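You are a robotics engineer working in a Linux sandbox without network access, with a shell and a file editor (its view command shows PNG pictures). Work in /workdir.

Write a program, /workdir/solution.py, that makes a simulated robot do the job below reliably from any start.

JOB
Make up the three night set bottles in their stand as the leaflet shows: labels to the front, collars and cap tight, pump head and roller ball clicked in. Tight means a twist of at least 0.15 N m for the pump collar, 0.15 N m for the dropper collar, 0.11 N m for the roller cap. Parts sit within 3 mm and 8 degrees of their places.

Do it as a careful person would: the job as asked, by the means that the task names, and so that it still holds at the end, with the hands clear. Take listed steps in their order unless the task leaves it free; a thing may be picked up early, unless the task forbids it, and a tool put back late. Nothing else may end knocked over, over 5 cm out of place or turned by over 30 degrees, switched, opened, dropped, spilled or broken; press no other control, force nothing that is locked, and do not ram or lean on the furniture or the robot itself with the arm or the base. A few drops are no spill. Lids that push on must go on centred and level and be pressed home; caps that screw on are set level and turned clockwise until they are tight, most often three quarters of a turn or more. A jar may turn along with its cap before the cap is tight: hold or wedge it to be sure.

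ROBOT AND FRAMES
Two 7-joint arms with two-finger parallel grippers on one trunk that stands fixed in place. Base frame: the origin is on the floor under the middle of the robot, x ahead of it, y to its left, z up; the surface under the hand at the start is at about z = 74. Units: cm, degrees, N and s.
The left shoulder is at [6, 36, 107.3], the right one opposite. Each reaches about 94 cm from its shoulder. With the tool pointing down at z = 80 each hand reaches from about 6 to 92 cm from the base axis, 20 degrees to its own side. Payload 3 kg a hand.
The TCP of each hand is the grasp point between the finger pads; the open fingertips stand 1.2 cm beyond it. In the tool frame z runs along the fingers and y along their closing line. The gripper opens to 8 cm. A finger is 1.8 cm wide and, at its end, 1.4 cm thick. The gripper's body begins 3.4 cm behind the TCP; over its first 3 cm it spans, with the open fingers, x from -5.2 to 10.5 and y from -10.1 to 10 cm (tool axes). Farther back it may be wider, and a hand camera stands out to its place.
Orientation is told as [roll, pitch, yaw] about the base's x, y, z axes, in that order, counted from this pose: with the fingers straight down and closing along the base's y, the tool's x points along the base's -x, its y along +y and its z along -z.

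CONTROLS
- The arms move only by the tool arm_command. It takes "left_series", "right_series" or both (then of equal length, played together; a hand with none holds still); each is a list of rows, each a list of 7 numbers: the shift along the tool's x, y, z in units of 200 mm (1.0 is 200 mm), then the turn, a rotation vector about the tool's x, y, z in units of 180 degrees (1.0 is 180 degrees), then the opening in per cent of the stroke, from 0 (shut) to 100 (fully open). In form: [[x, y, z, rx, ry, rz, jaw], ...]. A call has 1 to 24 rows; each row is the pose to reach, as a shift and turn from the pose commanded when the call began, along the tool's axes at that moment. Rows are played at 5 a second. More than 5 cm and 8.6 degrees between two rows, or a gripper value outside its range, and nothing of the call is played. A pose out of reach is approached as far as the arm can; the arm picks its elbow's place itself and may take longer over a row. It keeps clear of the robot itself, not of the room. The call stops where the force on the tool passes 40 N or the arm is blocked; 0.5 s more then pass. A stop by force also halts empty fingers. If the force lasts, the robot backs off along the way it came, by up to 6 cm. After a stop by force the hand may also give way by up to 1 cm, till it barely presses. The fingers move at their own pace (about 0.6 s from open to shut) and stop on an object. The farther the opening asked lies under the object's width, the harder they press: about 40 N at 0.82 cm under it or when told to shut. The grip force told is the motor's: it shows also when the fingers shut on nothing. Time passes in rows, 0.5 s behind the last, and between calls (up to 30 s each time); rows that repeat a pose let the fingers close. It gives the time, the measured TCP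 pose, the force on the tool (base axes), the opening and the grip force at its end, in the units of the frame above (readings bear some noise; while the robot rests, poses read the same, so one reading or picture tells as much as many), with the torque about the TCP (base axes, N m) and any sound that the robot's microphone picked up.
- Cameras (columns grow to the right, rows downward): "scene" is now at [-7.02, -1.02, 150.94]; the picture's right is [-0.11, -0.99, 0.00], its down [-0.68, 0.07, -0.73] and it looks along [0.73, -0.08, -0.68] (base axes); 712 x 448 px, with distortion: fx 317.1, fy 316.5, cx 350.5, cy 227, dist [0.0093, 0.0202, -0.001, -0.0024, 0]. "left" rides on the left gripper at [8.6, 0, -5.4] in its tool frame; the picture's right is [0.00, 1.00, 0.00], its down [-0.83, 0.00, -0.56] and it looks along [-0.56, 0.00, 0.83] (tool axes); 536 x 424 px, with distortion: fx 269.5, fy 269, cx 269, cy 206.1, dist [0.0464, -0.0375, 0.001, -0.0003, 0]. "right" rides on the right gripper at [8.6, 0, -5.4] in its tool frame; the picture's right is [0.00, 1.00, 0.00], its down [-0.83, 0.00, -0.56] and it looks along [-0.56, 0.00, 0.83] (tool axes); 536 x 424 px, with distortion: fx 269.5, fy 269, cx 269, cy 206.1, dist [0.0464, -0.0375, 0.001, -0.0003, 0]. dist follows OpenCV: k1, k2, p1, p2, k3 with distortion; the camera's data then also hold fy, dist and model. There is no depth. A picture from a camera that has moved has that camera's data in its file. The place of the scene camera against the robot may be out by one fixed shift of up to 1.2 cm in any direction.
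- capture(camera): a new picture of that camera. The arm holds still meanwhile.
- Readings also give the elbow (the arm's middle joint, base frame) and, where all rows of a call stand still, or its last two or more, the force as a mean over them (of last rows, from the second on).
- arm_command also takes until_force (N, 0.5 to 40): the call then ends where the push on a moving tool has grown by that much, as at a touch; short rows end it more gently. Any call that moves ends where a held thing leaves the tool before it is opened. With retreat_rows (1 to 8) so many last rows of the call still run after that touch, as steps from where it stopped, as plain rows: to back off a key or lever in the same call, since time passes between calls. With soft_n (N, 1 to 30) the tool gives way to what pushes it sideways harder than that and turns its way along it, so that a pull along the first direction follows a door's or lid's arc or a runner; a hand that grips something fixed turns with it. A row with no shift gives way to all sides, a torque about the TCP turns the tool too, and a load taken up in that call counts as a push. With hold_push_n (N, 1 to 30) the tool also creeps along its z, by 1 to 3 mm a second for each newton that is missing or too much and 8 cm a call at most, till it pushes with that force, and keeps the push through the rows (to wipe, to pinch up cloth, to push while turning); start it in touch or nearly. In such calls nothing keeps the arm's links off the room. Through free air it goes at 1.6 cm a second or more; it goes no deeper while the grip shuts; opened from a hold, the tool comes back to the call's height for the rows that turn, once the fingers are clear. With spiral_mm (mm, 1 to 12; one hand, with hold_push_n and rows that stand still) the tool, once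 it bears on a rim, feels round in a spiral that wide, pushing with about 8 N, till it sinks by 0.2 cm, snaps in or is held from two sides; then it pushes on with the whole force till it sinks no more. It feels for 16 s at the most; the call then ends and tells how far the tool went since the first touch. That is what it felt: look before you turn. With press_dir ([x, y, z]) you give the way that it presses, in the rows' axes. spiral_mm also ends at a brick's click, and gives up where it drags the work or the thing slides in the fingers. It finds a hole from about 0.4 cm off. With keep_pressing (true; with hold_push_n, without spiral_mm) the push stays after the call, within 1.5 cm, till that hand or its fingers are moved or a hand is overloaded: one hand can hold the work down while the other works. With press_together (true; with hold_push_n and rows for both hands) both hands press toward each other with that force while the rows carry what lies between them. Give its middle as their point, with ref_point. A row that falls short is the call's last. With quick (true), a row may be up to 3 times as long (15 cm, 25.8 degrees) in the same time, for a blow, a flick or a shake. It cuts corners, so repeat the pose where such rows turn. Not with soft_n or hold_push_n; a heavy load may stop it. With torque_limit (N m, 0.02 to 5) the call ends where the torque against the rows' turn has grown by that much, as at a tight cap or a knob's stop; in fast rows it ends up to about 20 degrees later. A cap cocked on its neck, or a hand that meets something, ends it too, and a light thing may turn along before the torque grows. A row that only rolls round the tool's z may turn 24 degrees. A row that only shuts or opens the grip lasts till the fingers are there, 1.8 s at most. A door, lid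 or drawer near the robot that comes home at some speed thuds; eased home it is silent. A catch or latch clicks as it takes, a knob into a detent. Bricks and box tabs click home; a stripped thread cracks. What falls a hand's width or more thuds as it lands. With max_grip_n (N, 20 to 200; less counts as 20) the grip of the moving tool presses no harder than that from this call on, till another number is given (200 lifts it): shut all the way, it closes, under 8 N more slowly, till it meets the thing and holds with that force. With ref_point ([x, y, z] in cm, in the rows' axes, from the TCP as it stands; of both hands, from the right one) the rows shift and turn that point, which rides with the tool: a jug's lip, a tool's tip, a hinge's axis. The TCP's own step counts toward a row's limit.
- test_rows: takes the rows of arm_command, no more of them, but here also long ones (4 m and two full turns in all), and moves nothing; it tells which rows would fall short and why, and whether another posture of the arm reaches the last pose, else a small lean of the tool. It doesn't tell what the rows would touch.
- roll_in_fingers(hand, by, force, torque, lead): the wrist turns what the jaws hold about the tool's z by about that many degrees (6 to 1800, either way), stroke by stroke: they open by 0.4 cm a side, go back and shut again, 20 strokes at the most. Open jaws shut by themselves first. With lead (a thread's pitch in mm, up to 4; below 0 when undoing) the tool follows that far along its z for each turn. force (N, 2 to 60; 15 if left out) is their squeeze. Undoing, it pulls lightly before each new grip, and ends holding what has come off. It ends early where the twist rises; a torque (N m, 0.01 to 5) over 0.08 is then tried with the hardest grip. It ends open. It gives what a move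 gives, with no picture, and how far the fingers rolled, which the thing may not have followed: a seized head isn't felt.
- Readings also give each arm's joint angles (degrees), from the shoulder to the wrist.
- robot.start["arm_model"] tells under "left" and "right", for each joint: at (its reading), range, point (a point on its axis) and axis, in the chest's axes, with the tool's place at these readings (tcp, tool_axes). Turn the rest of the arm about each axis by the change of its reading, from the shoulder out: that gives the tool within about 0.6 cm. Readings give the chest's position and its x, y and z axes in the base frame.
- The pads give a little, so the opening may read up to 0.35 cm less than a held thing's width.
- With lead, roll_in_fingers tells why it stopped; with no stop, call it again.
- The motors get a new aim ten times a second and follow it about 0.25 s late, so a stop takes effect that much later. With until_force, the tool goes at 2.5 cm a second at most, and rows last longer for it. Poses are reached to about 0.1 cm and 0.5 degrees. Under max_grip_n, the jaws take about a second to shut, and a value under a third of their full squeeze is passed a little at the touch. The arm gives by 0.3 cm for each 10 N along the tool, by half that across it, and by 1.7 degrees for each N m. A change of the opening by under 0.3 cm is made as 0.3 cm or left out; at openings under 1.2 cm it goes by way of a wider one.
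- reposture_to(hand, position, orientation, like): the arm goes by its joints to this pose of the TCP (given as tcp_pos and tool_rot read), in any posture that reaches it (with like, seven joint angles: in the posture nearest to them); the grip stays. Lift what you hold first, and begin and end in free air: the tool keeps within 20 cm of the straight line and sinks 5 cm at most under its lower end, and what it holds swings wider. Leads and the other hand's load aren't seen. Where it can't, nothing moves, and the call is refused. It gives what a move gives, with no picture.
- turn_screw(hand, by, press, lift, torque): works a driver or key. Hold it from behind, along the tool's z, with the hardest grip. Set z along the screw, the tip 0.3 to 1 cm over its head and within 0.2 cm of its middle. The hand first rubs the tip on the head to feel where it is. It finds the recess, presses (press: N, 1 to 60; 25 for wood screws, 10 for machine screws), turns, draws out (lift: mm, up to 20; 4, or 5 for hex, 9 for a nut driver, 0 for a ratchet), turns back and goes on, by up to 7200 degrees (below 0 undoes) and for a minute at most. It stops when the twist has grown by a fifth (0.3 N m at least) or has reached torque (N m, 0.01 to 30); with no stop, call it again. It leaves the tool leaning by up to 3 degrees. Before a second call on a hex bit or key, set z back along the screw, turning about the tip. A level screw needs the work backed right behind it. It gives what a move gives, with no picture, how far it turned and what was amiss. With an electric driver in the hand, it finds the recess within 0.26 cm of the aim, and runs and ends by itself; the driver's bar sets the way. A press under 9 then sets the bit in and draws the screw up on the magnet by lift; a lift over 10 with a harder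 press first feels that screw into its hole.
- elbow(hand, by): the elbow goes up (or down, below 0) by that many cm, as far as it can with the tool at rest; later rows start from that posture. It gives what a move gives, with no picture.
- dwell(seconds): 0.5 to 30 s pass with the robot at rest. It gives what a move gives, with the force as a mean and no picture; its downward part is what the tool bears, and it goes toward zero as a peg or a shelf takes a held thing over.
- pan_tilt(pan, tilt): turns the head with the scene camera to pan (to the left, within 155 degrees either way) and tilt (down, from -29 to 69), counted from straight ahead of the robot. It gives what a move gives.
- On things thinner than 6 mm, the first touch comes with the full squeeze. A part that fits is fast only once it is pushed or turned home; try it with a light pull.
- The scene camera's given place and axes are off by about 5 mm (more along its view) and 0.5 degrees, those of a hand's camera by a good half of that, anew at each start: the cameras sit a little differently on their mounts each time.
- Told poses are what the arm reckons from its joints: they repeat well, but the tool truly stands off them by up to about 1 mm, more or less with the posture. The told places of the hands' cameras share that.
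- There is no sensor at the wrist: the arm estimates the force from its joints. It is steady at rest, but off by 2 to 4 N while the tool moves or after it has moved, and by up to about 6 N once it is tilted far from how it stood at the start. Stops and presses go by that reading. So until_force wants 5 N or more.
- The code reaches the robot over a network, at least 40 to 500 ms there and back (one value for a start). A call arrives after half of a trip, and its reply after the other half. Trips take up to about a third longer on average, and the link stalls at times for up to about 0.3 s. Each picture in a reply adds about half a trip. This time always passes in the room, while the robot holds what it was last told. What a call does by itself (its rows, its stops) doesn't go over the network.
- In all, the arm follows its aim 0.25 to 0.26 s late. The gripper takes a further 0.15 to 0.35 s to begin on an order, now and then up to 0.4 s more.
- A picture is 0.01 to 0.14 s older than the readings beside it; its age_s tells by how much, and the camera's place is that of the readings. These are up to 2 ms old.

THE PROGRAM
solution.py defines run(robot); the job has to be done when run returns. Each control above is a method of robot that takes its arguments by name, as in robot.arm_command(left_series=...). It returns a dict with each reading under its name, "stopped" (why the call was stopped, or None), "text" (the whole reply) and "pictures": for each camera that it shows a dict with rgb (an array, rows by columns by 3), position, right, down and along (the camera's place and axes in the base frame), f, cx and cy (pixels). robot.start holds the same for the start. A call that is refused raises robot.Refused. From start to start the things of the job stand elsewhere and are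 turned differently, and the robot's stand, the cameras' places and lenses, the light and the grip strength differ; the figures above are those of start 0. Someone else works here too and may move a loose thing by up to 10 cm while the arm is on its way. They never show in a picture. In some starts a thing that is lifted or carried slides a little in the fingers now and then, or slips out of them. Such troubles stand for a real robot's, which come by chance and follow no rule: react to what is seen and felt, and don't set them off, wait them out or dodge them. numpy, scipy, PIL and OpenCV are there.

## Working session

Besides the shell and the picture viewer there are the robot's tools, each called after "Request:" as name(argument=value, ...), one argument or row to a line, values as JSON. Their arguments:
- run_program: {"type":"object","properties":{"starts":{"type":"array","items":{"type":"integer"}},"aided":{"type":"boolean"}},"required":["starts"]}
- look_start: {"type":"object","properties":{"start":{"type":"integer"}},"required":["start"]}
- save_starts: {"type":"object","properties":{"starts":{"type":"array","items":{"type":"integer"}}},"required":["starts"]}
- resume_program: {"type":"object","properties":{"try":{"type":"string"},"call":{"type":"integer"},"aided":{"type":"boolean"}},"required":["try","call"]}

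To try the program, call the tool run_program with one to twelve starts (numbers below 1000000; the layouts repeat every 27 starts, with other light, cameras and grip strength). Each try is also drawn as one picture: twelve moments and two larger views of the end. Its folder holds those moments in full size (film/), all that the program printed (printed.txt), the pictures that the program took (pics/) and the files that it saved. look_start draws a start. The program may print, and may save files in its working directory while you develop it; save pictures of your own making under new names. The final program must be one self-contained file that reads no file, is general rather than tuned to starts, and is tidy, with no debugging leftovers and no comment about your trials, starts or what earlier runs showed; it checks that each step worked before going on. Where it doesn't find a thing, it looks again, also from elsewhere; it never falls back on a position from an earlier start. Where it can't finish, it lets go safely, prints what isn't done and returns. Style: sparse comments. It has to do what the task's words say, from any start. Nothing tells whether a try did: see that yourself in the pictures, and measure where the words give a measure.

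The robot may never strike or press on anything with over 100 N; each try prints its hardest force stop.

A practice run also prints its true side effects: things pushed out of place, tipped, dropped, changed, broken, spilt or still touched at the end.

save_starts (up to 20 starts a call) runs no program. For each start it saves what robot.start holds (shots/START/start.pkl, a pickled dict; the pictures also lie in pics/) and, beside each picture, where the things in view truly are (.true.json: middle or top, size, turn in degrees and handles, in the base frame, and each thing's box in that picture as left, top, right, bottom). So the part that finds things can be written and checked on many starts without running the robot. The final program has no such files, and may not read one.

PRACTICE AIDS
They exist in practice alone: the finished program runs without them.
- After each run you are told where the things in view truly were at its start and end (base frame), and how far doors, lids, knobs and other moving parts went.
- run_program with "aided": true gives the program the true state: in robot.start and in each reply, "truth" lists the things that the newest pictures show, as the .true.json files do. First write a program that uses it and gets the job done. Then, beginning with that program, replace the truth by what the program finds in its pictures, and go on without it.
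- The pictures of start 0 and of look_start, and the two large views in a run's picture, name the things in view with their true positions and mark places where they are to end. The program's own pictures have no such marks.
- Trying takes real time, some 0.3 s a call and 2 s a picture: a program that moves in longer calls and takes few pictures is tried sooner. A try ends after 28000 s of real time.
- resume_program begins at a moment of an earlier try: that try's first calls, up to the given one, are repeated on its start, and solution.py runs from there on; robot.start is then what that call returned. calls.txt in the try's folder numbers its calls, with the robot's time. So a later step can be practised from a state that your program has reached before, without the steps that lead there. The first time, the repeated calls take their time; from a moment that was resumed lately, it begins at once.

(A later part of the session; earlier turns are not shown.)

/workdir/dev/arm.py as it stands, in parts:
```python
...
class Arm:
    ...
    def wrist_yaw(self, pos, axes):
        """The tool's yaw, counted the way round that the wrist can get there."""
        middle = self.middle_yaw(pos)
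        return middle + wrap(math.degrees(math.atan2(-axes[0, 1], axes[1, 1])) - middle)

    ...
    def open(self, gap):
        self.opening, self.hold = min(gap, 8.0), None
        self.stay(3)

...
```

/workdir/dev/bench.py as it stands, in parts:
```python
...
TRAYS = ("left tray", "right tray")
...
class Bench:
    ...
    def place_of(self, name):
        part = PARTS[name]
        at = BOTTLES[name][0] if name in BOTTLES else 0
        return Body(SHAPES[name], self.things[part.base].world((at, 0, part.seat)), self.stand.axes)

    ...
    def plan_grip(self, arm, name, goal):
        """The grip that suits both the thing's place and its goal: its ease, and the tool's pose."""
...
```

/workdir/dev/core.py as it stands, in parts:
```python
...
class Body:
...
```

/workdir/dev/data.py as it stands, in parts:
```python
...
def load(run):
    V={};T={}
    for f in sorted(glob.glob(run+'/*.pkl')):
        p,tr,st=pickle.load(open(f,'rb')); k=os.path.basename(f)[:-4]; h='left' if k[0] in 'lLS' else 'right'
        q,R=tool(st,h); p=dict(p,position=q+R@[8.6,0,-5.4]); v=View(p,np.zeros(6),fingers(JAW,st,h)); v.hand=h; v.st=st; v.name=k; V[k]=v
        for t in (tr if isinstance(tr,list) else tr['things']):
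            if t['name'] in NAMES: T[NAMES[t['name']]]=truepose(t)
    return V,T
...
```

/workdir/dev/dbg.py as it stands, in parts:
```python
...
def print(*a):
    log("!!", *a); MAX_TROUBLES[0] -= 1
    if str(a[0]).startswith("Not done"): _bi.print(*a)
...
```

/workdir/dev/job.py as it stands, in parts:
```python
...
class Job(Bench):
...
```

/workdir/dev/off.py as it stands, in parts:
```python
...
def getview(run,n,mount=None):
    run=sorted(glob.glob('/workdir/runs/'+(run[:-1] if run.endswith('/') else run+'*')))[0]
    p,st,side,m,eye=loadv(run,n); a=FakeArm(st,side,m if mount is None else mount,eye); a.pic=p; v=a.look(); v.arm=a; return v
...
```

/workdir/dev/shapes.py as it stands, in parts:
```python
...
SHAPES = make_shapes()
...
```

```bash
cd /workdir; cat dev/core.py dev/find.py dev/dbg.py
```

```text
import copy
import math
from collections import namedtuple
from functools import cached_property

import numpy as np
import cv2
from scipy.spatial.transform import Rotation

UP = np.array([0.0, 0.0, 1.0])
TOOL_DOWN = np.diag([-1.0, 1.0, -1.0])
TABLE = 74.0

# Colours as log(R/G), log(B/G): the table's wood as a camera sees it, the others against that wood, with their spreads.
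WOOD = np.array([0.12, -0.32, 4.85], np.float32)
PAINTS = {"wood": (0.0, 0.0, 0.05, 0.08), "teal": (-0.38, 0.34, 0.08, 0.06), "grey": (-0.1, 0.235, 0.055, 0.065),
          "pink": (0.29, 0.34, 0.08, 0.07), "brown": (0.39, -0.3, 0.09, 0.2), "green": (-0.62, -0.04, 0.2, 0.09),
          "gold": (0.12, -0.64, 0.06, 0.16), "crimson": (0.55, 0.45, 0.08, 0.07)}


def turn(rotvec):
    return cv2.Rodrigues(np.radians(np.asarray(rotvec, float)))[0]


def about_z(angle):
    return turn(UP * angle)


def unit(v):
    return v / np.maximum(np.linalg.norm(v, axis=-1, keepdims=True), 1e-9)


def apart(a, b):
    return math.hypot(a[0] - b[0], a[1] - b[1])


def wrap(angle):
    return (angle + 180) % 360 - 180


class Shape:
    """Edges and opaque solids of a thing, in its own frame.

    An edge sample with a radius stands for the silhouette of a rod of that radius."""

    def __init__(self):
        self.points, self.tangents, self.radii = np.zeros((0, 3)), np.zeros((0, 3)), np.zeros(0)
        self.boxes, self.rods, self.spots = [], [], []

    def spot(self, paint, points, weight=1.0):
        """Points that show this paint from above; with a weight under 0, points that don't."""
        self.spots.append((paint, np.array(points, float), weight))

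    @cached_property
    def surface(self):
        u = unit(np.cross(self.tangents, np.eye(3)[np.abs(self.tangents).argmin(1)])) * self.radii[:, None]
        v = np.cross(self.tangents, u)
        points = np.vstack([self.points + u * math.cos(a) + v * math.sin(a) for a in np.arange(4) * np.pi / 4])
        return points[np.unique(np.round(points / 0.2), axis=0, return_index=True)[1]]

    @cached_property
    def bounds(self):
        return np.array([self.surface.min(0), self.surface.max(0)])

    def edge(self, points, tangents, radius):
        for r in (radius, -radius) if radius else (0,):
            self.points = np.vstack([self.points, points])
            self.tangents = np.vstack([self.tangents, np.broadcast_to(tangents, points.shape)])
            self.radii = np.r_[self.radii, np.full(len(points), r)]

    def line(self, a, b, radius=0, step=0.2):
        a, b = np.array(a, float), np.array(b, float)
        n = max(2, int(np.linalg.norm(b - a) / step + 0.37))
        self.edge(a + (b - a) * ((np.arange(n) + 0.5) / n)[:, None], unit(b - a), radius)

    def loop(self, corners, radius=0, step=0.2):
        for a, b in zip(corners, corners[1:] + corners[:1]):
            self.line(a, b, radius, step)

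    def ring(self, r, z, radius=0, at=(0, 0), n=32):
        self.edge(circle(r, z, n) + (*at, 0), np.cross(UP, circle(1, 0, n)), radius)

    def rod(self, r, z0, z1, at=(0, 0), rims=(True, True), step=0.15):
        self.line((*at, z0 + 0.05), (*at, z1 - 0.05), r, step)
        for z, drawn in zip((z0, z1), rims):
            if drawn:
                self.ring(r, z, at=at)
        self.rods.append((*at, r, z0, z1))

    def block(self, low, high, r, step=0.25):
        """A box whose edges are rounded by r."""
        low, high = np.array(low, float), np.array(high, float)
        ends = np.array([low + r, high - r])
        for axis in range(3):
            for i, j in ((0, 0), (0, 1), (1, 0), (1, 1)):
                a, b = ends.copy()
                u, v = (axis + 1) % 3, (axis + 2) % 3
                a[u] = b[u] = ends[i, u]
                a[v] = b[v] = ends[j, v]
                self.line(a, b, r, step)
            lo, hi = ends.copy()
            lo[axis], hi[axis] = low[axis], high[axis]
            self.boxes.append((lo, hi))


def circle(r, z, n=8):
    a = np.arange(n) * 2 * np.pi / n
    return np.c_[r * np.cos(a), r * np.sin(a), np.full(n, z)]


def rectangle(x0, x1, y0, y1, z):
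    return [(x0, y0, z), (x1, y0, z), (x1, y1, z), (x0, y1, z)]


def front_rectangle(half, y, z0, z1):
    return [(-half, y, z0), (half, y, z0), (half, y, z1), (-half, y, z1)]


class Body:
    def __init__(self, shape, pos, axes):
        self.shape, self.pos, self.axes = shape, np.array(pos, float), np.array(axes, float)

    def world(self, local):
        return self.pos + np.asarray(local, float) @ self.axes.T

    def moved(self, shift=0.0, spin=0.0):
        return Body(self.shape, self.pos + shift, self.axes @ about_z(spin))

    @property
    def yaw(self):
        return math.degrees(math.atan2(self.axes[1, 0], self.axes[0, 0]))

    @property
    def tilt(self):
        return math.degrees(math.acos(min(self.axes[2, 2], 1)))

    def outline(self, eye):
        s = self.shape
        points, tangents = self.world(s.points), s.tangents @ self.axes.T
        to_eye = eye - points
        to_eye -= tangents * (to_eye * tangents).sum(1, keepdims=True)
        sine = np.clip(np.abs(s.radii) / np.maximum(np.linalg.norm(to_eye, axis=1), 1e-6), 0, 1)
        to_eye = unit(to_eye)
        side = np.cross(tangents, to_eye) * (s.radii * np.sqrt(1 - sine ** 2))[:, None]
        return points + side + to_eye * (np.abs(s.radii) * sine)[:, None], tangents

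    def hides(self, points, eye, margin):
        """Which points this body, grown by margin, covers as seen from eye."""
        start = (points - self.pos) @ self.axes
        way = (eye - points) @ self.axes
        way[np.abs(way) < 1e-9] = 1e-9
        hidden = np.zeros(len(points), bool)
        for low, high in self.shape.boxes:
            a, b = (low - margin - start) / way, (high + margin - start) / way
            hidden |= np.maximum(np.minimum(a, b).max(1), 0) < np.minimum(np.maximum(a, b).min(1), 1)
        flat = (way[:, :2] ** 2).sum(1)
        for x, y, r, z0, z1 in self.shape.rods:
            offset = start[:, :2] - (x, y)
            mid = -(offset * way[:, :2]).sum(1) / flat
            half = np.sqrt(np.maximum(mid ** 2 - ((offset ** 2).sum(1) - (r + margin) ** 2) / flat, 0))
            a, b = (z0 - margin - start[:, 2]) / way[:, 2], (z1 + margin - start[:, 2]) / way[:, 2]
            enter = np.maximum(np.maximum(mid - half, np.minimum(a, b)), 0)
            hidden |= enter < np.minimum(np.minimum(mid + half, np.maximum(a, b)), 1)
        return hidden


class View:
    """A picture with its camera; mount is the camera's shift (cm) and turn (degrees) in its own axes."""

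    def __init__(self, picture, mount, blockers=()):
        self.rgb = np.ascontiguousarray(picture["rgb"])
        self.told_eye = np.array(picture["position"], float)
        u, _, vt = np.linalg.svd(np.array([picture[k] for k in ("right", "down", "along")], float))
        self.told_axes = u @ vt
        self.focal = np.array([picture["f"], picture.get("fy", picture["f"])], float)
        self.centre = np.array([picture["cx"], picture["cy"]], float)
        self.dist = np.array(picture.get("dist", np.zeros(5)), float)
        self.size = np.array(self.rgb.shape[1::-1])
        self.blockers = list(blockers)
        self.tone = cv2.GaussianBlur(np.sqrt(self.rgb.astype(np.float32) + 10), (0, 0), 0.6)
        self.slopes, self.paints = {}, {}
        self.mount(mount)

    def mount(self, mount):
        self.eye = self.told_eye + mount[:3] @ self.told_axes
        self.axes = turn(mount[3:]) @ self.told_axes

    def bare(self):
        view = copy.copy(self)
        view.blockers = []
        return view

    def project(self, points):
        p = (points - self.eye) @ self.axes.T
        depth = np.maximum(p[..., 2], 1e-3)
        x, y = np.clip(p[..., 0] / depth, -1.6, 1.6), np.clip(p[..., 1] / depth, -1.2, 1.2)
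        k1, k2, p1, p2, k3 = self.dist
        r2 = x * x + y * y
        gain = 1 + r2 * (k1 + r2 * (k2 + r2 * k3))
        bent = np.stack([x * gain + 2 * p1 * x * y + p2 * (r2 + 2 * x * x),
                         y * gain + 2 * p2 * x * y + p1 * (r2 + 2 * y * y)], -1)
        bent[(p[..., 2] < 1) | (r2 > 2.2)] = 9
        return bent * self.focal + self.centre

    def rays(self, pixels):
        pixels = (np.asarray(pixels, float).reshape(-1, 1, 2) - self.centre) / self.focal
        flat = cv2.undistortPoints(pixels, np.eye(3), self.dist)[:, 0]
        return np.c_[flat, np.ones(len(flat))] @ self.axes

    def on_level(self, pixels, z):
        rays = self.rays(pixels)
        return self.eye + rays * ((z - self.eye[2]) / np.minimum(rays[:, 2:], -1e-3))

    def inside(self, pixels, border=3):
        return ((pixels > border) & (pixels < self.size - 1 - border)).all(-1)

    def sample(self, image, pixels):
        grid = pixels.reshape(len(pixels), -1, 2).astype(np.float32)
        values = cv2.remap(image, grid, None, cv2.INTER_LINEAR, borderMode=cv2.BORDER_REPLICATE)
        return values.reshape(pixels.shape[:-1] + image.shape[2:])

    def paint(self, name):
        """For each pixel, how likely it is to show this paint."""
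        if not self.paints:
            red, green, blue = np.log(cv2.GaussianBlur(self.rgb.astype(np.float32), (0, 0), 0.7) + 6).transpose(2, 0, 1)
            tint = np.dstack([red - green, blue - green, green])
            table = self.project(grid(((55, 100), 50, 0), 0.7) + TABLE * UP)
            table = tint[tuple(table[self.inside(table)].astype(int).T[::-1])]
            wood = table[(np.abs(table - WOOD) < (0.14, 0.15, 1.2)).all(1)]
            u, v, light = (tint - (np.median(wood, 0) if len(wood) > 60 else WOOD)).transpose(2, 0, 1)
            fits = {key: np.exp(-0.5 * (((u - u0) / su) ** 2 + ((v - v0) / sv) ** 2)) for key, (u0, v0, su, sv) in PAINTS.items()}
            total = sum(fits.values()) + 0.03
            self.paints.update({key: value / total for key, value in fits.items()})
            grey = self.paints["grey"]
            self.paints.update(white=grey * np.clip((light + 1.3) / 0.7, 0, 1), silver=grey * np.clip((light + 2.0) / 0.5, 0, 1),
                               black=np.clip((-1.3 - light) / 0.4, 0, 1) * np.clip(2 * grey + 0.3, 0, 1))
        return self.paints[name]

    def paint_score(self, body, shifts):
        """How well the body's paint would match the picture at each shift."""
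        score = np.zeros(len(shifts))
        for paint, points, weight in body.shape.spots:
            for part in np.array_split(np.arange(len(shifts)), len(shifts) // 20000 + 1):
                pixels = self.project(body.world(points) + shifts[part, None])
                score[part] += weight * (self.sample(self.paint(paint), pixels) * self.inside(pixels, 0)).mean(1)
        return score

    def edges_of(self, body, others=()):
        """Indices, pixels and normals of the body's edge samples that are in plain sight."""
        points, tangents = body.outline(self.eye)
        pixels = self.project(points)
        along = (self.project(points + 0.02 * tangents) - pixels) / 0.02
        scale = self.focal[0] / np.linalg.norm(points - self.eye, axis=1)
        seen = self.inside(pixels) & (np.linalg.norm(along, axis=1) > 0.3 * scale)
        seen &= ~body.hides(points, self.eye, -0.012)
        for other in others:
            if other is not body:
                seen &= ~other.hides(points, self.eye, -0.012)
        for blocker in self.blockers:
            if blocker.shape is not body.shape:
                seen &= ~blocker.hides(points, self.eye, 0.1)
        index = np.flatnonzero(seen)
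        return index, pixels[index], unit(along[index]) @ np.array([[0, 1.0], [-1, 0]])

    def edge_score(self, body, shifts, blur=1.0, others=(), most=160):
        """How well the body's edges would lie on the picture's at each shift, and how many were tried."""
        if blur not in self.slopes:
            smooth = cv2.GaussianBlur(self.tone, (0, 0), blur)
            gx, gy = (cv2.Sobel(smooth, -1, k, 1 - k, scale=(0.6 + blur) / 8) for k in (1, 0))
            self.slopes[blur] = np.dstack([(gx * gx - gy * gy).sum(2), (2 * gx * gy).sum(2)])
        index, _, normals = self.edges_of(body, others)
        count = len(index)
        if count < 5:
            return np.zeros(len(shifts)), 0
        some = np.unique(np.linspace(0, count - 1, most).astype(int))
        (nx, ny), points = normals[some].T, body.outline(self.eye)[0][index[some]]
        scores = []
        for part in np.array_split(shifts, len(shifts) // 2000 + 1):
            pixels = self.project(points + part[:, None])
            slope = self.sample(self.slopes[blur], pixels)
            across = np.sqrt(np.maximum(slope[..., 0] * (nx * nx - ny * ny) + slope[..., 1] * 2 * nx * ny, 0))
            scores.append((across / (across + 0.6) * self.inside(pixels)).mean(1))
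        return np.concatenate(scores), count

    def nearest_edges(self, pixels, normals, reach):
        """Offset along each normal to the likeliest edge within reach, and that edge's strength."""
        steps = np.arange(-reach - 1.5, reach + 1.6, 0.5)
        line = pixels[:, None] + normals[:, None] * steps[:, None]
        sideways = normals[:, None, ::-1] * (1, -1)
        profile = sum(self.sample(self.tone, line + k * sideways) for k in (-1, 0, 1)) / 3
        slope = np.linalg.norm(profile[:, 2:] - profile[:, :-2], axis=2)
        left, mid, right = slope[:, :-2], slope[:, 1:-1], slope[:, 2:]
        steps = steps[2:-2]
        score = np.where((mid >= left) & (mid > right), np.minimum(mid, 1.5) * np.exp(-(steps / reach) ** 2), 0)
        pick = np.arange(len(pixels)), score.argmax(1)
        left, mid, right = left[pick], mid[pick], right[pick]
        offset = steps[pick[1]] + 0.25 * (right - left) / np.maximum(2 * mid - left - right, 1e-6)
        return offset, np.where(score[pick] > 0, mid, 0)


def adjust(place, spread, pairs, others=(), reaches=(6, 4, 3, 2, 2, 1.5)):
    """Moves the parameters that place() applies till the bodies' edges lie on those in the views.

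    Returns the parameters and the share of the edge samples that were matched."""
    spread = np.asarray(spread, float)
    x = np.zeros(len(spread))
    share = 0.0
    for reach in reaches:
        place(x)
        found = []
        for view, body in pairs:
            index, pixels, normals = view.edges_of(body, others)
            if len(index):
                offset, strength = view.nearest_edges(pixels, normals, reach)
                found.append((view, body, index, pixels, normals, offset, strength))
        if not found:
            return x, 0.0
        offset = np.concatenate([f[5] for f in found])
        trust = np.clip((np.concatenate([f[6] for f in found]) - 0.15) / 0.5, 0, 1)
        slopes = np.zeros((len(offset), len(x)))
        for k, step in enumerate(np.eye(len(x)) * 1e-3):
            place(x + step)
            slopes[:, k] = np.concatenate([((view.project(body.outline(view.eye)[0][index]) - pixels) * normals).sum(1)
                                           for view, body, index, pixels, normals, _, _ in found]) / 1e-3
        change = np.zeros(len(x))
        for _ in range(6):
            weight = trust / (1 + ((offset - slopes @ change) / (0.3 * reach)) ** 2) ** 2
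            change = np.linalg.solve(slopes.T @ (slopes * weight[:, None]) + np.diag(spread ** -2),
                                     slopes.T @ (weight * offset) - x / spread ** 2)
        x = x + change
        share = float(np.mean((np.abs(offset - slopes @ change) < 0.8) * trust))
    place(x)
    return x, share


def grid(spans, step):
    """Shifts within the given half spans, or (low, high) pairs, along three axes."""
    spans = [span if np.ndim(span) else (-span, span) for span in spans]
    ticks = [np.arange(math.ceil(low / step - 1e-6), math.floor(high / step + 1e-6) + 1) * step for low, high in spans]
    return np.stack(np.meshgrid(*ticks, indexing="ij"), -1).reshape(-1, 3)


def scores_at(pairs, shifts, blur=1.0, others=()):
    tried = [view.edge_score(body, shifts, blur, others) for view, body in pairs]
    return sum(score * count for score, count in tried) / max(sum(count for _, count in tried), 1)


def likely_places(shape, views, centre, radius, step, yaws, count):
    """The best few upright poses by paint alone, within radius of centre and at its height."""
    shifts = grid((radius, radius, 0), step)
    shifts = shifts[np.linalg.norm(shifts, axis=1) <= radius]
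    scores = np.array([np.mean([view.paint_score(Body(shape, centre, about_z(yaw)), shifts) for view in views], 0) for yaw in yaws])
    best, places = scores.max(0), []
    for _ in range(count):
        k = best.argmax()
        if best[k] < 0.15:
            break
        places.append(Body(shape, centre + shifts[k], about_z(yaws[scores[:, k].argmax()])))
        best[np.linalg.norm(shifts - shifts[k], axis=1) < max(1.2, 8 * step - 2)] = 0
    return places


def likeness(body, views, others=()):
    """How well both the paint and the edges of a body match the views, from 0 to about 0.7."""
    here = np.zeros((1, 3))
    paint = np.mean([view.paint_score(body, here) for view in views])
    return float(max(paint, 0) * scores_at([(view, body) for view in views], here, 1.0, others)[0])


def turn_label_right(name, body, views):
    """Takes as a bottle's front the side that shows most white and lines of print; a side not seen counts as unsure."""
    _, half, *_, (width, foot, top) = BOTTLES[name]
    x, z = np.meshgrid(np.linspace(-0.55, 0.55, 15) * width, np.linspace(foot + 0.3, top - 0.2, 32))
    sides = [body.moved(spin=90 * k) for k in range(4)]
    evidence = []
    for side in sides:
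        points, total, weight = side.world(np.dstack([x, np.full_like(x, -half), z])), 0.0, 0.05
        for view in views:
            pixels = view.project(points)
            if view.inside(pixels).all():
                facing = max(-unit(view.eye - points.mean((0, 1))) @ side.axes[:, 1] - 0.1, 0)
                lines = np.log(view.sample(view.tone, pixels).mean((1, 2)))
                lines -= np.polyval(np.polyfit(z[:, 0], lines, 3), z[:, 0])
                total += facing * (0.5 * view.sample(view.paint("white"), pixels).mean() + 30 * lines.std() - 0.15)
                weight += facing
        evidence.append(total / weight)
    body.axes = sides[int(np.argmax(evidence))].axes


def holder_of(name, body):
    return [Body(SHAPES[name + " holder"], body.pos, np.eye(3))] if name in HOLDERS else []


def refine(name, body, views, span=0.6, others=()):
    """Sets an upright body onto the edges nearby; returns the share of its edges that match."""
    others = [*others, *holder_of(name, body)]
    snap(body, views, (span, span, 0), span / 6, spins(0, 1) if name in ROUND else spins(9 * span, 3 * span), others)
    return fit(body, views, (0.3, 0.3, 0.05), 0, 0 if name in ROUND else 3, others)


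def locate(name, views, centre, radius, floor, taken=()):
    """The upright thing that matches best within radius of centre, off the places taken, and its likeness."""
    shape, best = SHAPES[name], (None, 0.0)
    big = name in ("stand", "tray")
    rise = HOLDERS[name][0] - TRAY_FLOOR if name in HOLDERS else 0
    yaws = np.arange(0, 180, 5) if big else np.arange(0, 360, 30) if name == "pump head" else [0]
    middle = np.r_[centre[:2], floor(centre) + rise]
    for body in likely_places(shape, views, middle, radius, 0.6 if big else 0.3, yaws, 1 if big else 5):
        if any(np.linalg.norm(body.pos[:2] - place[:2]) < 1.9 for place in taken):
            continue
        body.pos[2] = floor(body.pos) + rise
        if name in BOTTLES:
            snap(body, views, (0.6, 0.6, 0), 0.2, spins(45, 6))
            turn_label_right(name, body, views)
        if name == "pump head":
            snap(body, views, (0.45, 0.45, 0), 0.15, spins(30, 6))
        for trial in [body] + [Body(shape, body.pos, about_z(body.yaw + 180))] * (name == "stand"):
            refine(name, trial, views, 1.2 if big else 0.6)
            score = likeness(trial, views, holder_of(name, trial))
            if score > best[1]:
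                best = trial, score
    return best


import pickle as _pk, time as _time, builtins as _bi
np.set_printoptions(suppress=True, linewidth=200, precision=2)
_LOG = open("log.txt", "w")
_N = [0]
_TR = {}
_JOB = [None]; _TZ = [0]
NAMES={'bottle stand':'stand','dropper pipette':'pipette','left serum tray':'left tray','right serum tray':'right tray'}
def log(*a):
    _bi.print(f"[{_N[0]}]", *a, file=_LOG, flush=True)
def print(*a):
    log("!!", *a); MAX_TROUBLES[0] -= 1
    if str(a[0]).startswith("Not done"): _bi.print(*a)
def seed_truth(t):
    t = t or []
    for x in (t if isinstance(t, list) else t["things"]): _TR[NAMES.get(x["name"], x["name"])] = dict(x, n=_N[0])
_call = Arm.call
class Abort(BaseException): pass
LIMIT = [2400]; _T0 = []; MAX_TROUBLES = [6]
def _dcall(self, control, **k):
    _N[0] += 1
    if not _T0: _T0.append(self.readings["t"])
    if self.readings["t"] - _T0[0] > LIMIT[0] or MAX_TROUBLES[0] < 0: raise Abort()
    try: r = _call(self, control, **k)
    except Trouble as e: log("  CALL FAILED", control, e); raise
    seed_truth(r.get("truth"))
    if "torque_limit" in k: _TZ[0] = self.twist
    opts = {a: b for a, b in k.items() if not a.endswith("_series")}
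    extra = [l for l in r["text"].split("\n") if not l.startswith(("t:", "left_", "right_", "chest", "head pan", "left joints", "right joints", "pictures"))]
    if control != "capture":
        log(f"  {r['t']:.0f}s {self.side[0]} {control[:4]}{len(k.get(self.side + '_series', []))} {opts or ''} p{self.pos} r{r[self.side + '_tool_rot']} F{r[self.side + '_ft_force']} Tz{r[self.side + '_ft_torque'][2]} g{self.gap}/{r[self.side + '_grasp_force']}", *extra)
    else:
        p = r["pictures"][k["camera"]]; j = _JOB[0]
        state = dict(things={n: (b.pos, b.axes) for n, b in j.things.items()}, mounted=list(j.mounted), hold=self.hold and (self.hold.name, self.hold.offset, self.hold.axes), level=self.level)
        _pk.dump((dict(p, rgb=cv2.imencode(".png", p["rgb"])[1]), dict({a: b for a, b in self.readings.items() if a not in ("pictures", "text", "arm_model")}, state=state), self.side, self.mount, self.eye_in_tool), open(f"v{_N[0]:04d}.pkl", "wb"))
        log("  capture", k["camera"])
    return r
Arm.call = _dcall
def truth_body(name):
    t = _TR[name]; p = np.array(t["centre"], float); R = about_z(t["yaw"])
    p[2] -= {"stand": 1.4, "lotion bottle": 5, "serum bottle": 4, "eye gel bottle": 3.6, "pump collar": .9, "dropper collar": .9, "roller cap": 1.6, "pump head": .9, "pump stem": -2.6, "pipette": -1.4, "roller ball": .3}.get(name, p[2] - 74)
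    if name == "pump head": p += R @ [0, .75, 0]
    return Body(None, p, R)
def err(name, body):
    if name not in _TR or body is None: return f"{None if body is None else body.pos}"
    t = truth_body(name)
    return f"{body.pos} e{body.pos - t.pos}" + ("" if name in ROUND else f" eyaw {wrap(body.yaw - t.yaw):.1f}") + f" tilt {body.tilt:.1f}/{_TR[name].get('tilt')}" + (" STALE" if _TR[name]["n"] < _N[0] - 3 else "")
_LAST = {}
def _note(fname):
    f = globals()[fname]
    def g(*a, **k):
        r = f(*a, **k); _LAST.setdefault(fname, []).append(round(float(r), 2)); return r
    globals()[fname] = g
for _f in ("fit", "likeness", "calibrate_on_stand", "calibrate_on_pads"): _note(_f)
def _hook(cls, m, after=None):
    f = getattr(cls, m, None)
    if f is None: return
    def g(self, *a, **k):
        names = [x for x in a if isinstance(x, str)]; saved = dict(_LAST); _LAST.clear()
        if after is None: log("==", m, *names)
        try: r = f(self, *a, **k)
        except Trouble:
            if after: log("-- FAILED", m, *names, {a: b[-4:] for a, b in _LAST.items()})
            raise
        if after: log("--", m, *names, after(self, r, *a), *[f"{a[:4]}{b[-4:]}" for a, b in _LAST.items()])
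        _LAST.clear(); _LAST.update(saved)
        return r
    setattr(cls, m, g)
for _m in ("survey", "bring_stand_near", "fit_part", "search", "let_go", "screw", "start_thread", "level_cap", "true_nozzle", "click_in", "press_again", "put_down", "stand_up"): _hook(Job, _m)
_hook(Job, "calibrate", lambda j, r, a: f"{a.side} {a.mount} {err('stand', j.stand)}")
_hook(Job, "find_things", lambda j, r, a, c, v: "".join(f"\n     {n} {j.scores.get(n, 0):.2f} {err(n, b)}" for n, b in j.things.items() if apart(b.pos, c) < 20 and 'holder' not in n))
_hook(Job, "measure", lambda j, r, a, n: err(n, j.things[n]))
_hook(Job, "still_there", lambda j, r, n, v: r)
_hook(Job, "find_stand", lambda j, r, a: err("stand", j.stand))
_hook(Job, "track_stand", lambda j, r, *a: f"{r} {err('stand', j.stand)}")
_hook(Job, "inspect", lambda j, r, a, n: " | ".join(f"{m[:7]} {err(m, j.things[m])}" for m in j.mounted if m == bottle_of(n)))
_hook(Job, "check_load", lambda j, r, a, v: f"{a.hold.name} {r} {err(a.hold.name, a.load)}")
_hook(Job, "lower", lambda j, r, a, g, rest: f"{a.hold.name} left {a.load.pos[2] - g.pos[2]:.2f} {a.load.pos - g.pos}")
_hook(Job, "sits", lambda j, r, a, n, *x: f"{r} miss {j.things[n].pos - j.seat_of(n).pos} yaw {wrap(j.things[n].yaw - j.stand.yaw):.1f} {err(n, j.things[n])} {_t(n)}")
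def _t(n): t = _TR.get(n, {}); return f"true {t.get('centre')} y{t.get('yaw')} t{t.get('tilt')}"
def _tt(a):
    return (f"rel {(_TR['pump stem']['yaw'] - _TR['lotion bottle']['yaw']) % 22.5} " if _TR else "") + " | ".join(f"{_TR[n]['centre'][2]} y{_TR[n]['yaw']} t{_TR[n]['tilt']}" for n in ("pump collar", "pump stem", "lotion bottle") if n in _TR)
_hook(Job, "feel_collar", lambda j, r, a: f"{r:.2f}")
_hook(Job, "see_collar", lambda j, r, a: f"{r and round(r, 2)} {_tt(a)}")
_hook(Job, "let_slip_in", lambda j, r, a, h, s: f"{h:.2f} {s:.1f} {r} {a.sounds}")
_hook(Job, "stroke", lambda j, r, a, n, *x: f"{x} {r[0]:.0f} {r[1]} Tz {_TZ[0]} {a.sounds} before: {_t(n)}")
_hook(Job, "turn_home", lambda j, r, a, n: f"{r} turned {j.turned:.0f}")
_hook(Job, "pick", lambda j, r, a, n, g: f"{a.side} yaw {a.yaw:.0f} pitch {math.degrees(math.asin(a.axes[2, 0])):.0f} gap {a.gap}")
_init = Job.__init__
def _dinit(self, robot):
    _init(self, robot); _JOB[0] = self; seed_truth(robot.start.get("truth"))
Job.__init__ = _dinit
_run = run
def run(robot):
    try: _run(robot)
    except Abort: log("ABORTED"); _bi.print("ABORTED")
    except Exception as e:
        import traceback; log(traceback.format_exc()); _bi.print("CRASH", repr(e)[:200])
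    log("END", *[f"\n  {n} {t['centre']} y{t['yaw']} t{t.get('tilt')}" for n, t in _TR.items()])
```

```bash
cd /workdir; ls runs | tail -15; grep -n '!!\|^\[[0-9]*\] ==\|^\[[0-9]*\] --' runs/089_start77/log.txt | cut -c1-230 | sed -n 40,110p
```

```text
088_start64
088_start65
089_start66
089_start67
089_start68
089_start69
089_start70
089_start71
089_start72
089_start73
089_start74
089_start75
089_start76
089_start77
090_start66
171:[119] -- inspect serum bottle serum b [71.05  3.99 74.78] e[ 0.05 -0.01 -0.02] eyaw 0.0 tilt 0.0/0 fit[0.74]
172:[119] -- sits serum bottle True miss [ 0.02 -0.04  0.  ] yaw 0.0 [71.02  3.99 74.77] e[ 0.02 -0.01 -0.03] eyaw -0.0 tilt 0.0/0 true [71.0, 4.0, 78.8] y-89.0 t0 fit[0.72]
173:[119] == fit_part eye gel bottle
181:[126] -- track_stand True [70.95  3.96 74.  ] e[-0.05 -0.04 -0.  ] eyaw 0.6 tilt 0.0/0 fit[0.69]
182:[126] -- inspect eye gel bottle 
188:[131] -- measure eye gel bottle [81.01 23.91 74.45] e[ 0.01 -0.09  0.05] eyaw 0.2 tilt 0.0/0 fit[0.7] like[0.43]
191:[133] -- still_there eye gel bottle True fit[0.6]
196:[137] -- pick eye gel bottle left yaw -102 pitch 0 gap 2.6
201:[141] -- check_load eye gel bottle None [71.05 -2.09 79.79] e[-0.05 -0.09  0.09] eyaw -0.2 tilt 0.1/0 fit[0.64]
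202:[141] -- still_there stand True fit[0.85]
209:[147] -- lower eye gel bottle left 0.08 [0.03 0.06 0.08]
217:[154] -- track_stand True [70.98  3.93 74.03] e[-0.02 -0.07  0.03] eyaw 0.4 tilt 0.0/0 fit[0.66]
218:[154] -- inspect eye gel bottle eye gel [71.04 -2.02 74.77] e[-0.06 -0.12 -0.03] eyaw 0.5 tilt 0.0/0 fit[0.68]
219:[154] -- sits eye gel bottle True miss [0.03 0.08 0.  ] yaw 1.1 [71.05 -1.99 74.83] e[-0.05 -0.09  0.03] eyaw 1.5 tilt 0.0/0 true [71.1, -1.9, 78.4] y-90.0 t0 fit[0.67]
220:[154] == fit_part pump stem
225:[158] -- track_stand True [71.05  3.99 74.04] e[ 0.05 -0.01  0.04] eyaw 0.4 tilt 0.0/0 fit[0.65]
226:[158] -- inspect pump stem lotion  [71.   10.4  74.77] e[ 0.   -0.1  -0.03] eyaw -0.4 tilt 0.0/0 fit[0.74]
231:[162] -- measure pump stem [81.56 40.87 82.46] e[ 0.06 -0.13  0.06] tilt 0.0/0 fit[0.56] like[0.44]
234:[164] -- still_there pump stem True fit[0.61]
239:[168] -- pick pump stem left yaw 0 pitch 0 gap 1.09
243:[171] -- check_load pump stem None [71.09 10.47 95.5 ] e[-0.01 -0.03  0.1 ] tilt 0.1/0 fit[0.56]
244:[171] -- still_there stand True fit[0.51]
249:[175] -- lower pump stem left 1.01 [-0.   -0.02  1.01]
257:[182] -- track_stand True [70.99  3.96 74.03] e[-0.01 -0.04  0.03] eyaw 1.0 tilt 0.0/0 fit[0.59]
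258:[182] -- inspect pump stem lotion  [70.95 10.36 74.77] e[-0.05 -0.04 -0.03] eyaw 0.0 tilt 0.0/0 fit[0.71]
259:[182] -- sits pump stem True miss [ 0.21 -0.12  1.11] yaw -0.0 [71.16 10.24 85.88] e[ 0.06 -0.16  0.18] tilt 1.9/3 true [71.1, 10.4, 83.1] y-89.0 t3 fit[0.62]
260:[182] == fit_part pump collar
265:[186] -- track_stand True [71.02  4.06 74.04] e[0.02 0.06 0.04] eyaw 1.2 tilt 0.0/0 fit[0.54]
266:[186] -- inspect pump collar lotion  [70.96 10.39 74.77] e[-0.04 -0.01 -0.03] eyaw 0.8 tilt 0.0/0 fit[0.69, 0.59]
271:[190] -- measure pump collar [74.09 36.86 74.46] e[ 0.09 -0.14  0.06] tilt 0.0/0 fit[0.69] like[0.52]
274:[192] -- still_there pump collar False fit[0.01]
275:[192] -- FAILED pick pump collar {}
276:[192] !! the pump collar has moved
277:[192] == let_go
278:[192] == fit_part pump collar
283:[196] -- track_stand True [71.07  3.95 74.03] e[ 0.07 -0.05  0.03] eyaw 0.2 tilt 0.0/0 fit[0.63]
284:[196] -- inspect pump collar lotion  [71.   10.34 74.77] e[-0.   -0.06 -0.03] eyaw -0.7 tilt 0.0/0 fit[0.7, 0.59]
289:[200] -- FAILED measure pump collar {'fit': [0.0], 'likeness': [0.0]}
290:[200] !! the pump collar is no longer where it was
291:[200] == let_go
292:[200] == fit_part pump collar
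293:[200] == search pump collar
300:[206] -- find_things 
308:[210] -- measure pump collar [82.4  37.93 74.46] e[ 0.1  -0.07  0.06] tilt 0.0/0 fit[0.69] like[0.39]
312:[213] -- FAILED pick pump collar {}
313:[213] !! the left arm was stopped: stopped in row 4 (left hand): the force on the tool passed its limit at 52 N (the readings are from after the stop); the commanded pose is now the measured one
314:[213] == let_go
315:[213] == fit_part pump collar
322:[219] -- measure pump collar [82.69 37.93 74.48] e[ 0.09 -0.07  0.08] tilt 0.0/0 fit[0.73] like[0.39]
326:[222] -- FAILED pick pump collar {}
327:[222] !! the left arm was stopped: stopped in row 3 (left hand): the force on the tool passed its limit at 49 N (the readings are from after the stop); the commanded pose is now the measured one
328:[222] == let_go
329:[222] == fit_part pump collar
336:[228] -- measure pump collar [82.69 37.96 74.5 ] e[ 0.09 -0.04  0.1 ] tilt 0.0/0 fit[0.71] like[0.39]
340:[231] -- FAILED pick pump collar {}
341:[231] !! the left arm was stopped: stopped in row 3 (left hand): the force on the tool passed its limit at 41 N (the readings are from after the stop); the commanded pose is now the measured one
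342:[231] == let_go
343:[231] == fit_part pump collar
350:[237] -- measure pump collar [82.67 37.95 74.52] e[ 0.07 -0.05  0.12] tilt 0.0/0 fit[0.76] like[0.38]
354:[240] -- FAILED pick pump collar {}
355:[240] !! the left arm was stopped: stopped in row 3 (left hand): the force on the tool passed its limit at 58 N (the readings are from after the stop); the commanded pose is now the measured one
356:[240] == let_go
357:[240] !! Not done: pump collar, pump head, pipette, dropper collar, roller ball, roller cap
```

```bash
cd /workdir; cat dev/off.py dev/t18.py dev/t33.py; cat dev/calib.py; cat dev/build.sh
```

```text
# offline loader of program parts
import pickle,glob,os,sys,time
exec(''.join(open('/workdir/dev/'+f).read() for f in FILES))
from lv import loadv
from mont import mont
np.set_printoptions(suppress=True,linewidth=200,precision=3)
class FakeArm(Arm):
    def __init__(s,st,side,mount=None,eye=(8.6,0,-5.4)): s.hold=None; s.readings=st; s.side=side; s.sign=1 if side=='left' else -1; s.mount=np.zeros(6) if mount is None else mount; s.eye_in_tool=np.array(eye)
    def call(s,c,**k): return {'pictures':{s.side:s.pic}}
def getview(run,n,mount=None):
    run=sorted(glob.glob('/workdir/runs/'+(run[:-1] if run.endswith('/') else run+'*')))[0]
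    p,st,side,m,eye=loadv(run,n); a=FakeArm(st,side,m if mount is None else mount,eye); a.pic=p; v=a.look(); v.arm=a; return v
def oldview(f,side,mount=None):
    p,tr,st=pickle.load(open(f,'rb')); st['truth']=tr; a=FakeArm(st,side,mount); a.pic=p; v=a.look(); v.arm=a; return v
NAMES={'bottle stand':'stand','dropper pipette':'pipette'}
def truths(st):
    t=st['truth']; out={}
    for x in (t if isinstance(t,list) else t['things']):
        n=NAMES.get(x['name'],x['name']); p=np.array(x['centre'],float); p[2]=x['foot_top_z'][0]; R=about_z(x['yaw'])
        if n=='pump head': p+=R@[0,.75,0]
        p[2]+={'pump stem':7.8,'pipette':6.0,'roller ball':.8}.get(n,0); out[n]=Body(SHAPES.get(n),p,R)
    return out
def draw(view,bodies,others=(),scale=3,crop=None,gamma=.7):
    im=(255*(view.rgb[...,::-1]/255.)**gamma).astype(np.uint8)
    im=cv2.resize(im,None,fx=scale,fy=scale,interpolation=cv2.INTER_CUBIC); allp=[np.zeros((0,2))]
    for b in bodies:
        i,px,n=view.edges_of(b,others); allp.append(px)
        for q in px: cv2.circle(im,tuple(np.round(((q+.5)*scale-.5)*8).astype(int)),6,(0,255,255),-1,cv2.LINE_AA,3)
    if crop:
        a=np.vstack(allp); c=(a.min(0)+a.max(0))/2 if len(a) else view.size/2
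        x,y=np.clip(c-np.array(crop)/2,0,view.size-crop).astype(int)
        im=im[y*scale:(y+crop[1])*scale,x*scale:(x+crop[0])*scale]
    return cv2.rotate(im,cv2.ROTATE_180)
FILES=['core.py','shapes.py','arm.py','calib.py','find.py','bench.py','job.py']
exec(open('off.py').read())
import json
def layout(n):
    T={}
    for c in ('scene','left','right'):
        j=json.load(open(f'/workdir/shots/{n}/pics/000_{c}.true.json')); T.update(truths({'truth':j}))
    return T
ref={}
for n in range(27):
    T=layout(n)
    for k in SEARCH_ORDER:
        t='left serum tray' if k in('lotion bottle','eye gel bottle','pump stem','pump collar','pump head') else 'right serum tray'
        if k in T and t in T: ref.setdefault(k,(t,(T[k].pos-T[t].pos)@T[t].axes,T[t].axes.T@T[k].axes))
class R: pass
def bench(n):
    r=R(); r.start=pickle.load(open(f'/workdir/shots/{n}/start.pkl','rb')); j=Job(r); T=layout(n)
    for k,(t,p,A) in ref.items():
        if t not in T and k in T: B=T[k].axes@A.T; T[t]=Body(None,T[k].pos-B@p,B)
    for k,(t,p,A) in ref.items():
        if k not in T: T[k]=Body(SHAPES[k],T[t].world(p),T[t].axes@A)
        j.things[k]=T[k]; j.things.update({k+' holder':h for h in holder_of(k,T[k])})
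    j.things['stand']=T['stand']
    for s in('left','right'): t=T[s+' serum tray']; j.things[s+' tray']=Body(SHAPES['tray'],t.pos,t.axes)
    j.give_way_to=lambda a:None
    return j
def pose(a,p,A): return f"{a.wrist_yaw(p,A):.0f}/{math.degrees(math.asin(A[2,0])):.0f}"
if __name__=='__main__':
  for n in (0,7,21,23,6):
    t0=time.time()
    try: j=bench(n)
    except KeyError: print(n,'skip'); continue
    pass; s=j.stand; out=[f"{n} {s.pos[:2]} {j.reach_round(s):.1f}"]
    edge=(j.things['left tray'].pos[0]+j.things['right tray'].pos[0])/2-19
    if j.reach_round(s)<2.5 or abs(wrap(s.yaw+90))>30:
        class V:
            eye=np.array([0,0,1e4]); blockers=[]
            def paint(s,n): return np.ones((9,9),np.float32)
            def project(s,p): return p[:,:2]
            def inside(s,px): return px[:,0]>edge
            def sample(s,im,px): return np.ones(px.shape[:2])
        g=j.place_for_stand(V()); a=j.choose_arm('stand',g); e,p,A=j.plan_grip(a,'stand',g)
        out.append(f"-> {g.pos[:2]-s.pos[:2]} {j.reach_round(g):.1f} {a.side[0]} {e:.1f} {pose(a,p,A)}"); j.follow('stand',g)
    for k in list(PARTS)[1:]:
        g=j.place_of(k); a=j.choose_arm(k,g); e,p,A=j.plan_grip(a,k,g)
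        if e<.2 and k not in HOLDERS:
            sp=j.free_spot(a,k); e,p,A=j.plan_grip(a,k,sp); out.append(f'ASIDE {sp.pos} {e:.1f} {pose(a,p,A)}'); j.things[k]=sp; e,p,A=j.plan_grip(a,k,g)
        h=Hold(k,j.things[k],p,A)
        q,B=h.tool_pose(j.best_turn(a,h,g,PARTS[k].entry+3)[1])
        out.append(f"|{a.side[0]}{e:.1f} {pose(a,p,A)}>{a.wrist_yaw(q,B):.0f}")
        j.things[k]=g; j.mounted.append(k)
        if k in TURNING:
            b=bottle_of(k); f,l=j.sweep(a,k,j.things[b].world((0,0,BOTTLES[b][5]-1.25+TURNING[k][0]))); out.append(f"S{f-l:.0f}")
    print(*out)
  print(time.time()-t0)
FILES=['core.py','shapes.py','arm.py','calib.py','find.py','bench.py','job.py']
exec(open('off.py').read())
start=pickle.load(open('/workdir/shots/8/start.pkl','rb'))
v=getview('088_start62/',549); st=v.arm.readings['state']; pic=v.arm.pic
class R:
    class Refused(Exception): pass
    def __init__(s): s.start=start; s.r={k:x for k,x in start.items()}; s.width=3.2; s.n=0; s.total=0
    def capture(s,camera): return dict(pictures={camera:pic})
    def arm_command(s,**k):
        side='left' if 'left_series' in k else 'right'; rows=np.array(k[side+'_series']); assert 1<=len(rows)<=24; s.n+=1
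        d=np.diff(np.vstack([np.zeros(6),rows[:,:6]]),axis=0); assert np.linalg.norm(d[:,:3],axis=1).max()*20<=5 and (np.linalg.norm(d[:,3:],axis=1).max()*180<=8.6 or not d[:,:5].any())
        A=Rotation.from_euler('xyz',s.r[side+'_tool_rot'],degrees=True).as_matrix()@TOOL_DOWN; row=rows[-1]; stop=None
        if 'torque_limit' in k:
            if s.total+row[5]*180>900: row=row.copy(); row[5]=max(903-s.total,3)/180; stop='twist'
            s.total+=row[5]*180
        if 'until_force' in k and len(rows)>8 and rows[0,2]<.006: row=rows[5]; stop='force'
        s.r[side+'_tcp_pos']=list(s.r[side+'_tcp_pos']+A@row[:3]*20); A=A@turn(row[3:6]*180)
        s.r[side+'_tool_rot']=list(Rotation.from_matrix(A@TOOL_DOWN).as_euler('xyz',degrees=True)); s.r[side+'_finger_gap']=max(row[6]*.08,s.width if row[6]==0 else 0)
        return dict(s.r,stopped=stop)
r=R(); j=Job(r); j.things={k:Body(SHAPES[k.split()[-1] if k in TRAYS else k],*p) for k,p in st['things'].items()}; j.mounted=list(st['mounted'])
for a in j.arms: a.level=st['level']
L,Rt=j.arms
print('sweep as in 62',j.sweep(Rt,'dropper collar',j.seat_of('dropper collar').pos+2.5*UP,3.6))
j.things['serum bottle']=j.place_of('serum bottle'); j.things['pump head']=j.seat_of('pump head')
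print('sweep nominal',j.sweep(Rt,'dropper collar',j.seat_of('dropper collar').pos+2.5*UP,3.6))
j.still_there=lambda *a:True; j.track_stand=lambda *a:True
def sits(a,n,p=0): j.things[n]=j.seat_of(n).moved(spin=-5*(n=='pump head' and r.n<mark+5)); return True
j.sits=sits; s0=j.stroke
def stroke(a,n,*x): r.width=PARTS[n].width; o=s0(a,n,*x); r.width=1.1; print('  stroke',n,x,np.round(o[0]),o[1]); return o
j.stroke=stroke
r.total=0; j.turned=0; r.width=2.6; j.level_cap(Rt,'dropper collar'); j.screw(Rt,'dropper collar'); j.park(Rt)
r.width=3.2; j.level_cap(L,'pump collar')
sc=j.see_collar; hs=iter([1,1,None,.8,1,.8]); j.see_collar=lambda a:(sc(a),next(hs))[1]
fc=j.feel_collar; fs=iter([1,1,1,.85,.7]); j.feel_collar=lambda a:(fc(a),next(fs))[1]
ls=j.let_slip_in; j.let_slip_in=lambda *a:(ls(*a),False)[1]
r.total=-90; j.start_thread(L); j.screw(L,'pump collar')
mark=r.n; r.width=1.8; j.true_nozzle(); print('ok',r.n)


def snap(body, views, spans, step, turns=((0, 0, 0),), others=(), frame=np.eye(3), pivot=(0, 0, 0)):
    """Moves the body to the best of a grid of shifts and turns, given in the frame's axes."""
    point, shifts, best = body.world(pivot), grid(spans, step) @ frame.T, (-1, None, None)
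    pixel = np.linalg.norm(point - views[0].eye) / views[0].focal[0]
    blur = float(np.clip(round(step / pixel) / 2, 1, 4))
    for spin in turns:
        axes = turn(frame @ spin) @ body.axes
        trial = Body(body.shape, point - axes @ pivot, axes)
        scores = scores_at([(view, trial) for view in views], shifts, blur, [o for o in others if o is not body])
        if scores.max() > best[0]:
            best = scores.max(), trial.pos + shifts[scores.argmax()], axes
    score, body.pos, body.axes = best
    return score


def spins(span, step):
    return [(0, 0, angle) for angle in np.arange(-span, span + 1e-6, step)]


def calibrate_on_pads(arm, view):
    """Finds where the camera really sits from the open fingers in its picture."""
    bare = view.bare()
    bare.mount(np.zeros(6))
    shifts = grid((0.9, 0.9, 1.1), 0.06)
    scores = scores_at([(bare, pad) for pad in view.pads], -shifts @ bare.axes, 1.0)
    start = np.r_[shifts[scores.argmax()], 0, 0, 0]
    x, share = adjust(lambda x: bare.mount(start + np.r_[x, 0, 0, 0]), [0.3] * 3, [(bare, pad) for pad in view.pads], (), (3, 2, 2, 1.5))
    arm.mount = start + np.r_[x, 0, 0, 0]
    view.mount(arm.mount)
    return share


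def calibrate_on_stand(arm, views, stand, others=()):
    """Refines the camera's mount and the stand's pose together, from views round the stand."""
    bare = [view.bare() for view in views]
    pos, axes, start = stand.pos.copy(), stand.axes.copy(), arm.mount.copy()

    def place(x):
        for view in views + bare:
            view.mount(start + x[:6])
        stand.pos, stand.axes = pos + x[6:9], about_z(x[9]) @ axes

    pairs = [(view, stand) for view in views] + [(view, pad) for view in bare for pad in view.pads]
    x, share = adjust(place, [0.3] * 3 + [0.4] * 3 + [0.5] * 3 + [3], pairs, others, (6, 4, 4, 3, 3, 2, 2, 1.5))
    arm.mount = start + x[:6]
    return share
#!/bin/bash
cd /workdir/dev; cat "$@" > ../solution.py; python3 -m py_compile ../solution.py
```

```bash
cd /workdir; sed -n 293,313p runs/089_start77/log.txt | cut -c1-260; cd dev; cat > t34.py <<'E'
FILES=['core.py','shapes.py','arm.py','calib.py','find.py','bench.py','job.py']
exec(open('off.py').read())
start=pickle.load(open('/workdir/shots/23/start.pkl','rb'))
class R: pass
def job_at(run,n):
    v=getview(run,n); st=v.arm.readings['state']; r=R(); r.start=start; j=Job(r)
    j.things={k:Body(SHAPES[k.split()[-1] if k in TRAYS else k],*p) for k,p in st['things'].items()}; j.mounted=list(st['mounted'])
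    for a in j.arms: a.level=st['level']
    j.give_way_to=lambda a:None
    return j,v
if __name__=='__main__':
  for n in (186,210):
    j,v=job_at('089_start77/',n)
    for k,b in j.things.items(): print(k,b.pos,round(b.yaw))
    a=j.arms[0]; e,p,A=j.plan_grip(a,'pump collar',j.place_of('pump collar')); print(e,p,a.wrist_yaw(p,A),A[2,0])
E
python3 t34.py
```

```text
[200] == search pump collar
[201]   343s l arm_8  p[ 67.13  31.39 100.04] r[0.3, -0.1, 0.1] F[0.6, 0.2, -0.1] Tz-0.14 g4.6/0.0
[202]   capture left
[203]   345s l arm_9  p[71.25 33.43 94.7 ] r[0.1, 0.6, 49.8] F[0.3, -2.4, 1.3] Tz0.08 g4.6/0.1
[204]   capture left
[205]   350s l arm_18  p[71.19 39.44 94.65] r[0.1, -0.1, -49.9] F[0.9, -0.9, -0.2] Tz0.01 g4.6/0.0
[206]   capture left
[206] -- find_things 
     left tray 0.00 [78.05 31.65 74.02] e[0.05 0.15 0.02] eyaw -179.9 tilt 0.0/0
     pump collar 0.58 [82.4  37.99 74.42] e[ 0.1  -0.01  0.02] tilt 0.0/0
     pump head 0.51 [74.58 28.37 74.41] e[ 0.03 -0.13  0.01] eyaw 1.6 tilt 0.0/0 fit[0.23, 0.78, 0.19, 0.15] like[0.12, 0.5, 0.07, 0.01]
[207]   354s l arm_7  p[83.4  37.09 84.77] r[0.0, 0.2, -45.1] F[0.6, -1.2, -0.4] Tz-0.06 g4.6/0.1
[208]   capture left
[209]   357s l arm_11  p[82.94 38.15 86.56] r[-0.2, 0.0, 15.1] F[1.8, -1.7, -1.3] Tz-0.09 g4.6/0.2
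[210]   capture left
[210] -- measure pump collar [82.4  37.93 74.46] e[ 0.1  -0.07  0.06] tilt 0.0/0 fit[0.69] like[0.39]
[211]   359s l arm_3  p[82.41 37.97 85.8 ] r[0.4, -0.1, -0.2] F[0.4, -2.7, -0.1] Tz-0.02 g4.6/0.0
[212]   360s l arm_4  p[82.82 37.93 83.6 ] r[1.0, -0.9, 0.3] F[-2.0, -1.7, 3.8] Tz-0.04 g4.58/0.0 stops so far: 1, the hardest at 52 N stopped in row 4 (left hand): the force on the tool passed its limit at 52 N (the readings are from after the stop); the comm
[213]   361s l arm_3  p[82.82 37.93 83.61] r[0.9, -1.0, 0.3] F[-1.8, -1.6, 3.7] Tz-0.06 g4.6/0.2 stops so far: 1, the hardest at 52 N
[213] -- FAILED pick pump collar {}
[213] !! the left arm was stopped: stopped in row 4 (left hand): the force on the tool passed its limit at 52 N (the readings are from after the stop); the commanded pose is now the measured one
left tray [78.345 31.44  74.005] 90
right tray [ 79.399 -24.784  73.987] 79
stand [70.99   3.957 74.034] -89
serum bottle [71.01   3.917 74.834] -89
dropper collar [ 76.278 -20.144  74.412] 0
roller cap [ 79.109 -26.722  74.414] 0
pipette [ 81.13  -34.843  80.593] 0
pipette holder [ 81.13  -34.843  80.593] 0
roller ball [ 74.21  -33.493  75.382] 0
roller ball holder [ 74.21  -33.493  75.382] 0
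lotion bottle [70.953 10.357 74.77 ] -89
eye gel bottle [71.119 -1.957 74.834] -88
pump collar [74.078 36.945 74.406] 0
pump stem [71.163 10.242 85.881] -89
pump stem holder [81.558 40.929 82.459] 0
pump head [74.607 28.378 74.396] -21
0.9990492346734478 [74.078 36.945 75.806] 1.7763568394002505e-13 3.222294063703977e-11
left tray [78.052 31.652 74.017] 90
right tray [ 79.399 -24.784  73.987] 79
stand [71.073  3.948 74.025] -90
serum bottle [71.092  3.907 74.825] -90
dropper collar [ 76.278 -20.144  74.412] 0
roller cap [ 79.109 -26.722  74.414] 0
pipette [ 81.13  -34.843  80.593] 0
pipette holder [ 81.13  -34.843  80.593] 0
roller ball [ 74.21  -33.493  75.382] 0
roller ball holder [ 74.21  -33.493  75.382] 0
lotion bottle [70.998 10.344 74.77 ] -90
eye gel bottle [71.127 -1.967 74.825] -89
pump stem [71.2   10.237 85.818] -90
pump stem holder [81.302 41.128 82.471] 0
pump collar [82.405 37.994 74.42 ] 0
pump head [74.584 28.371 74.415] -18
-0.18750000005827988 [82.405 37.994 75.82 ] 6.394884621840902e-14 2.913991786585885e-11
```

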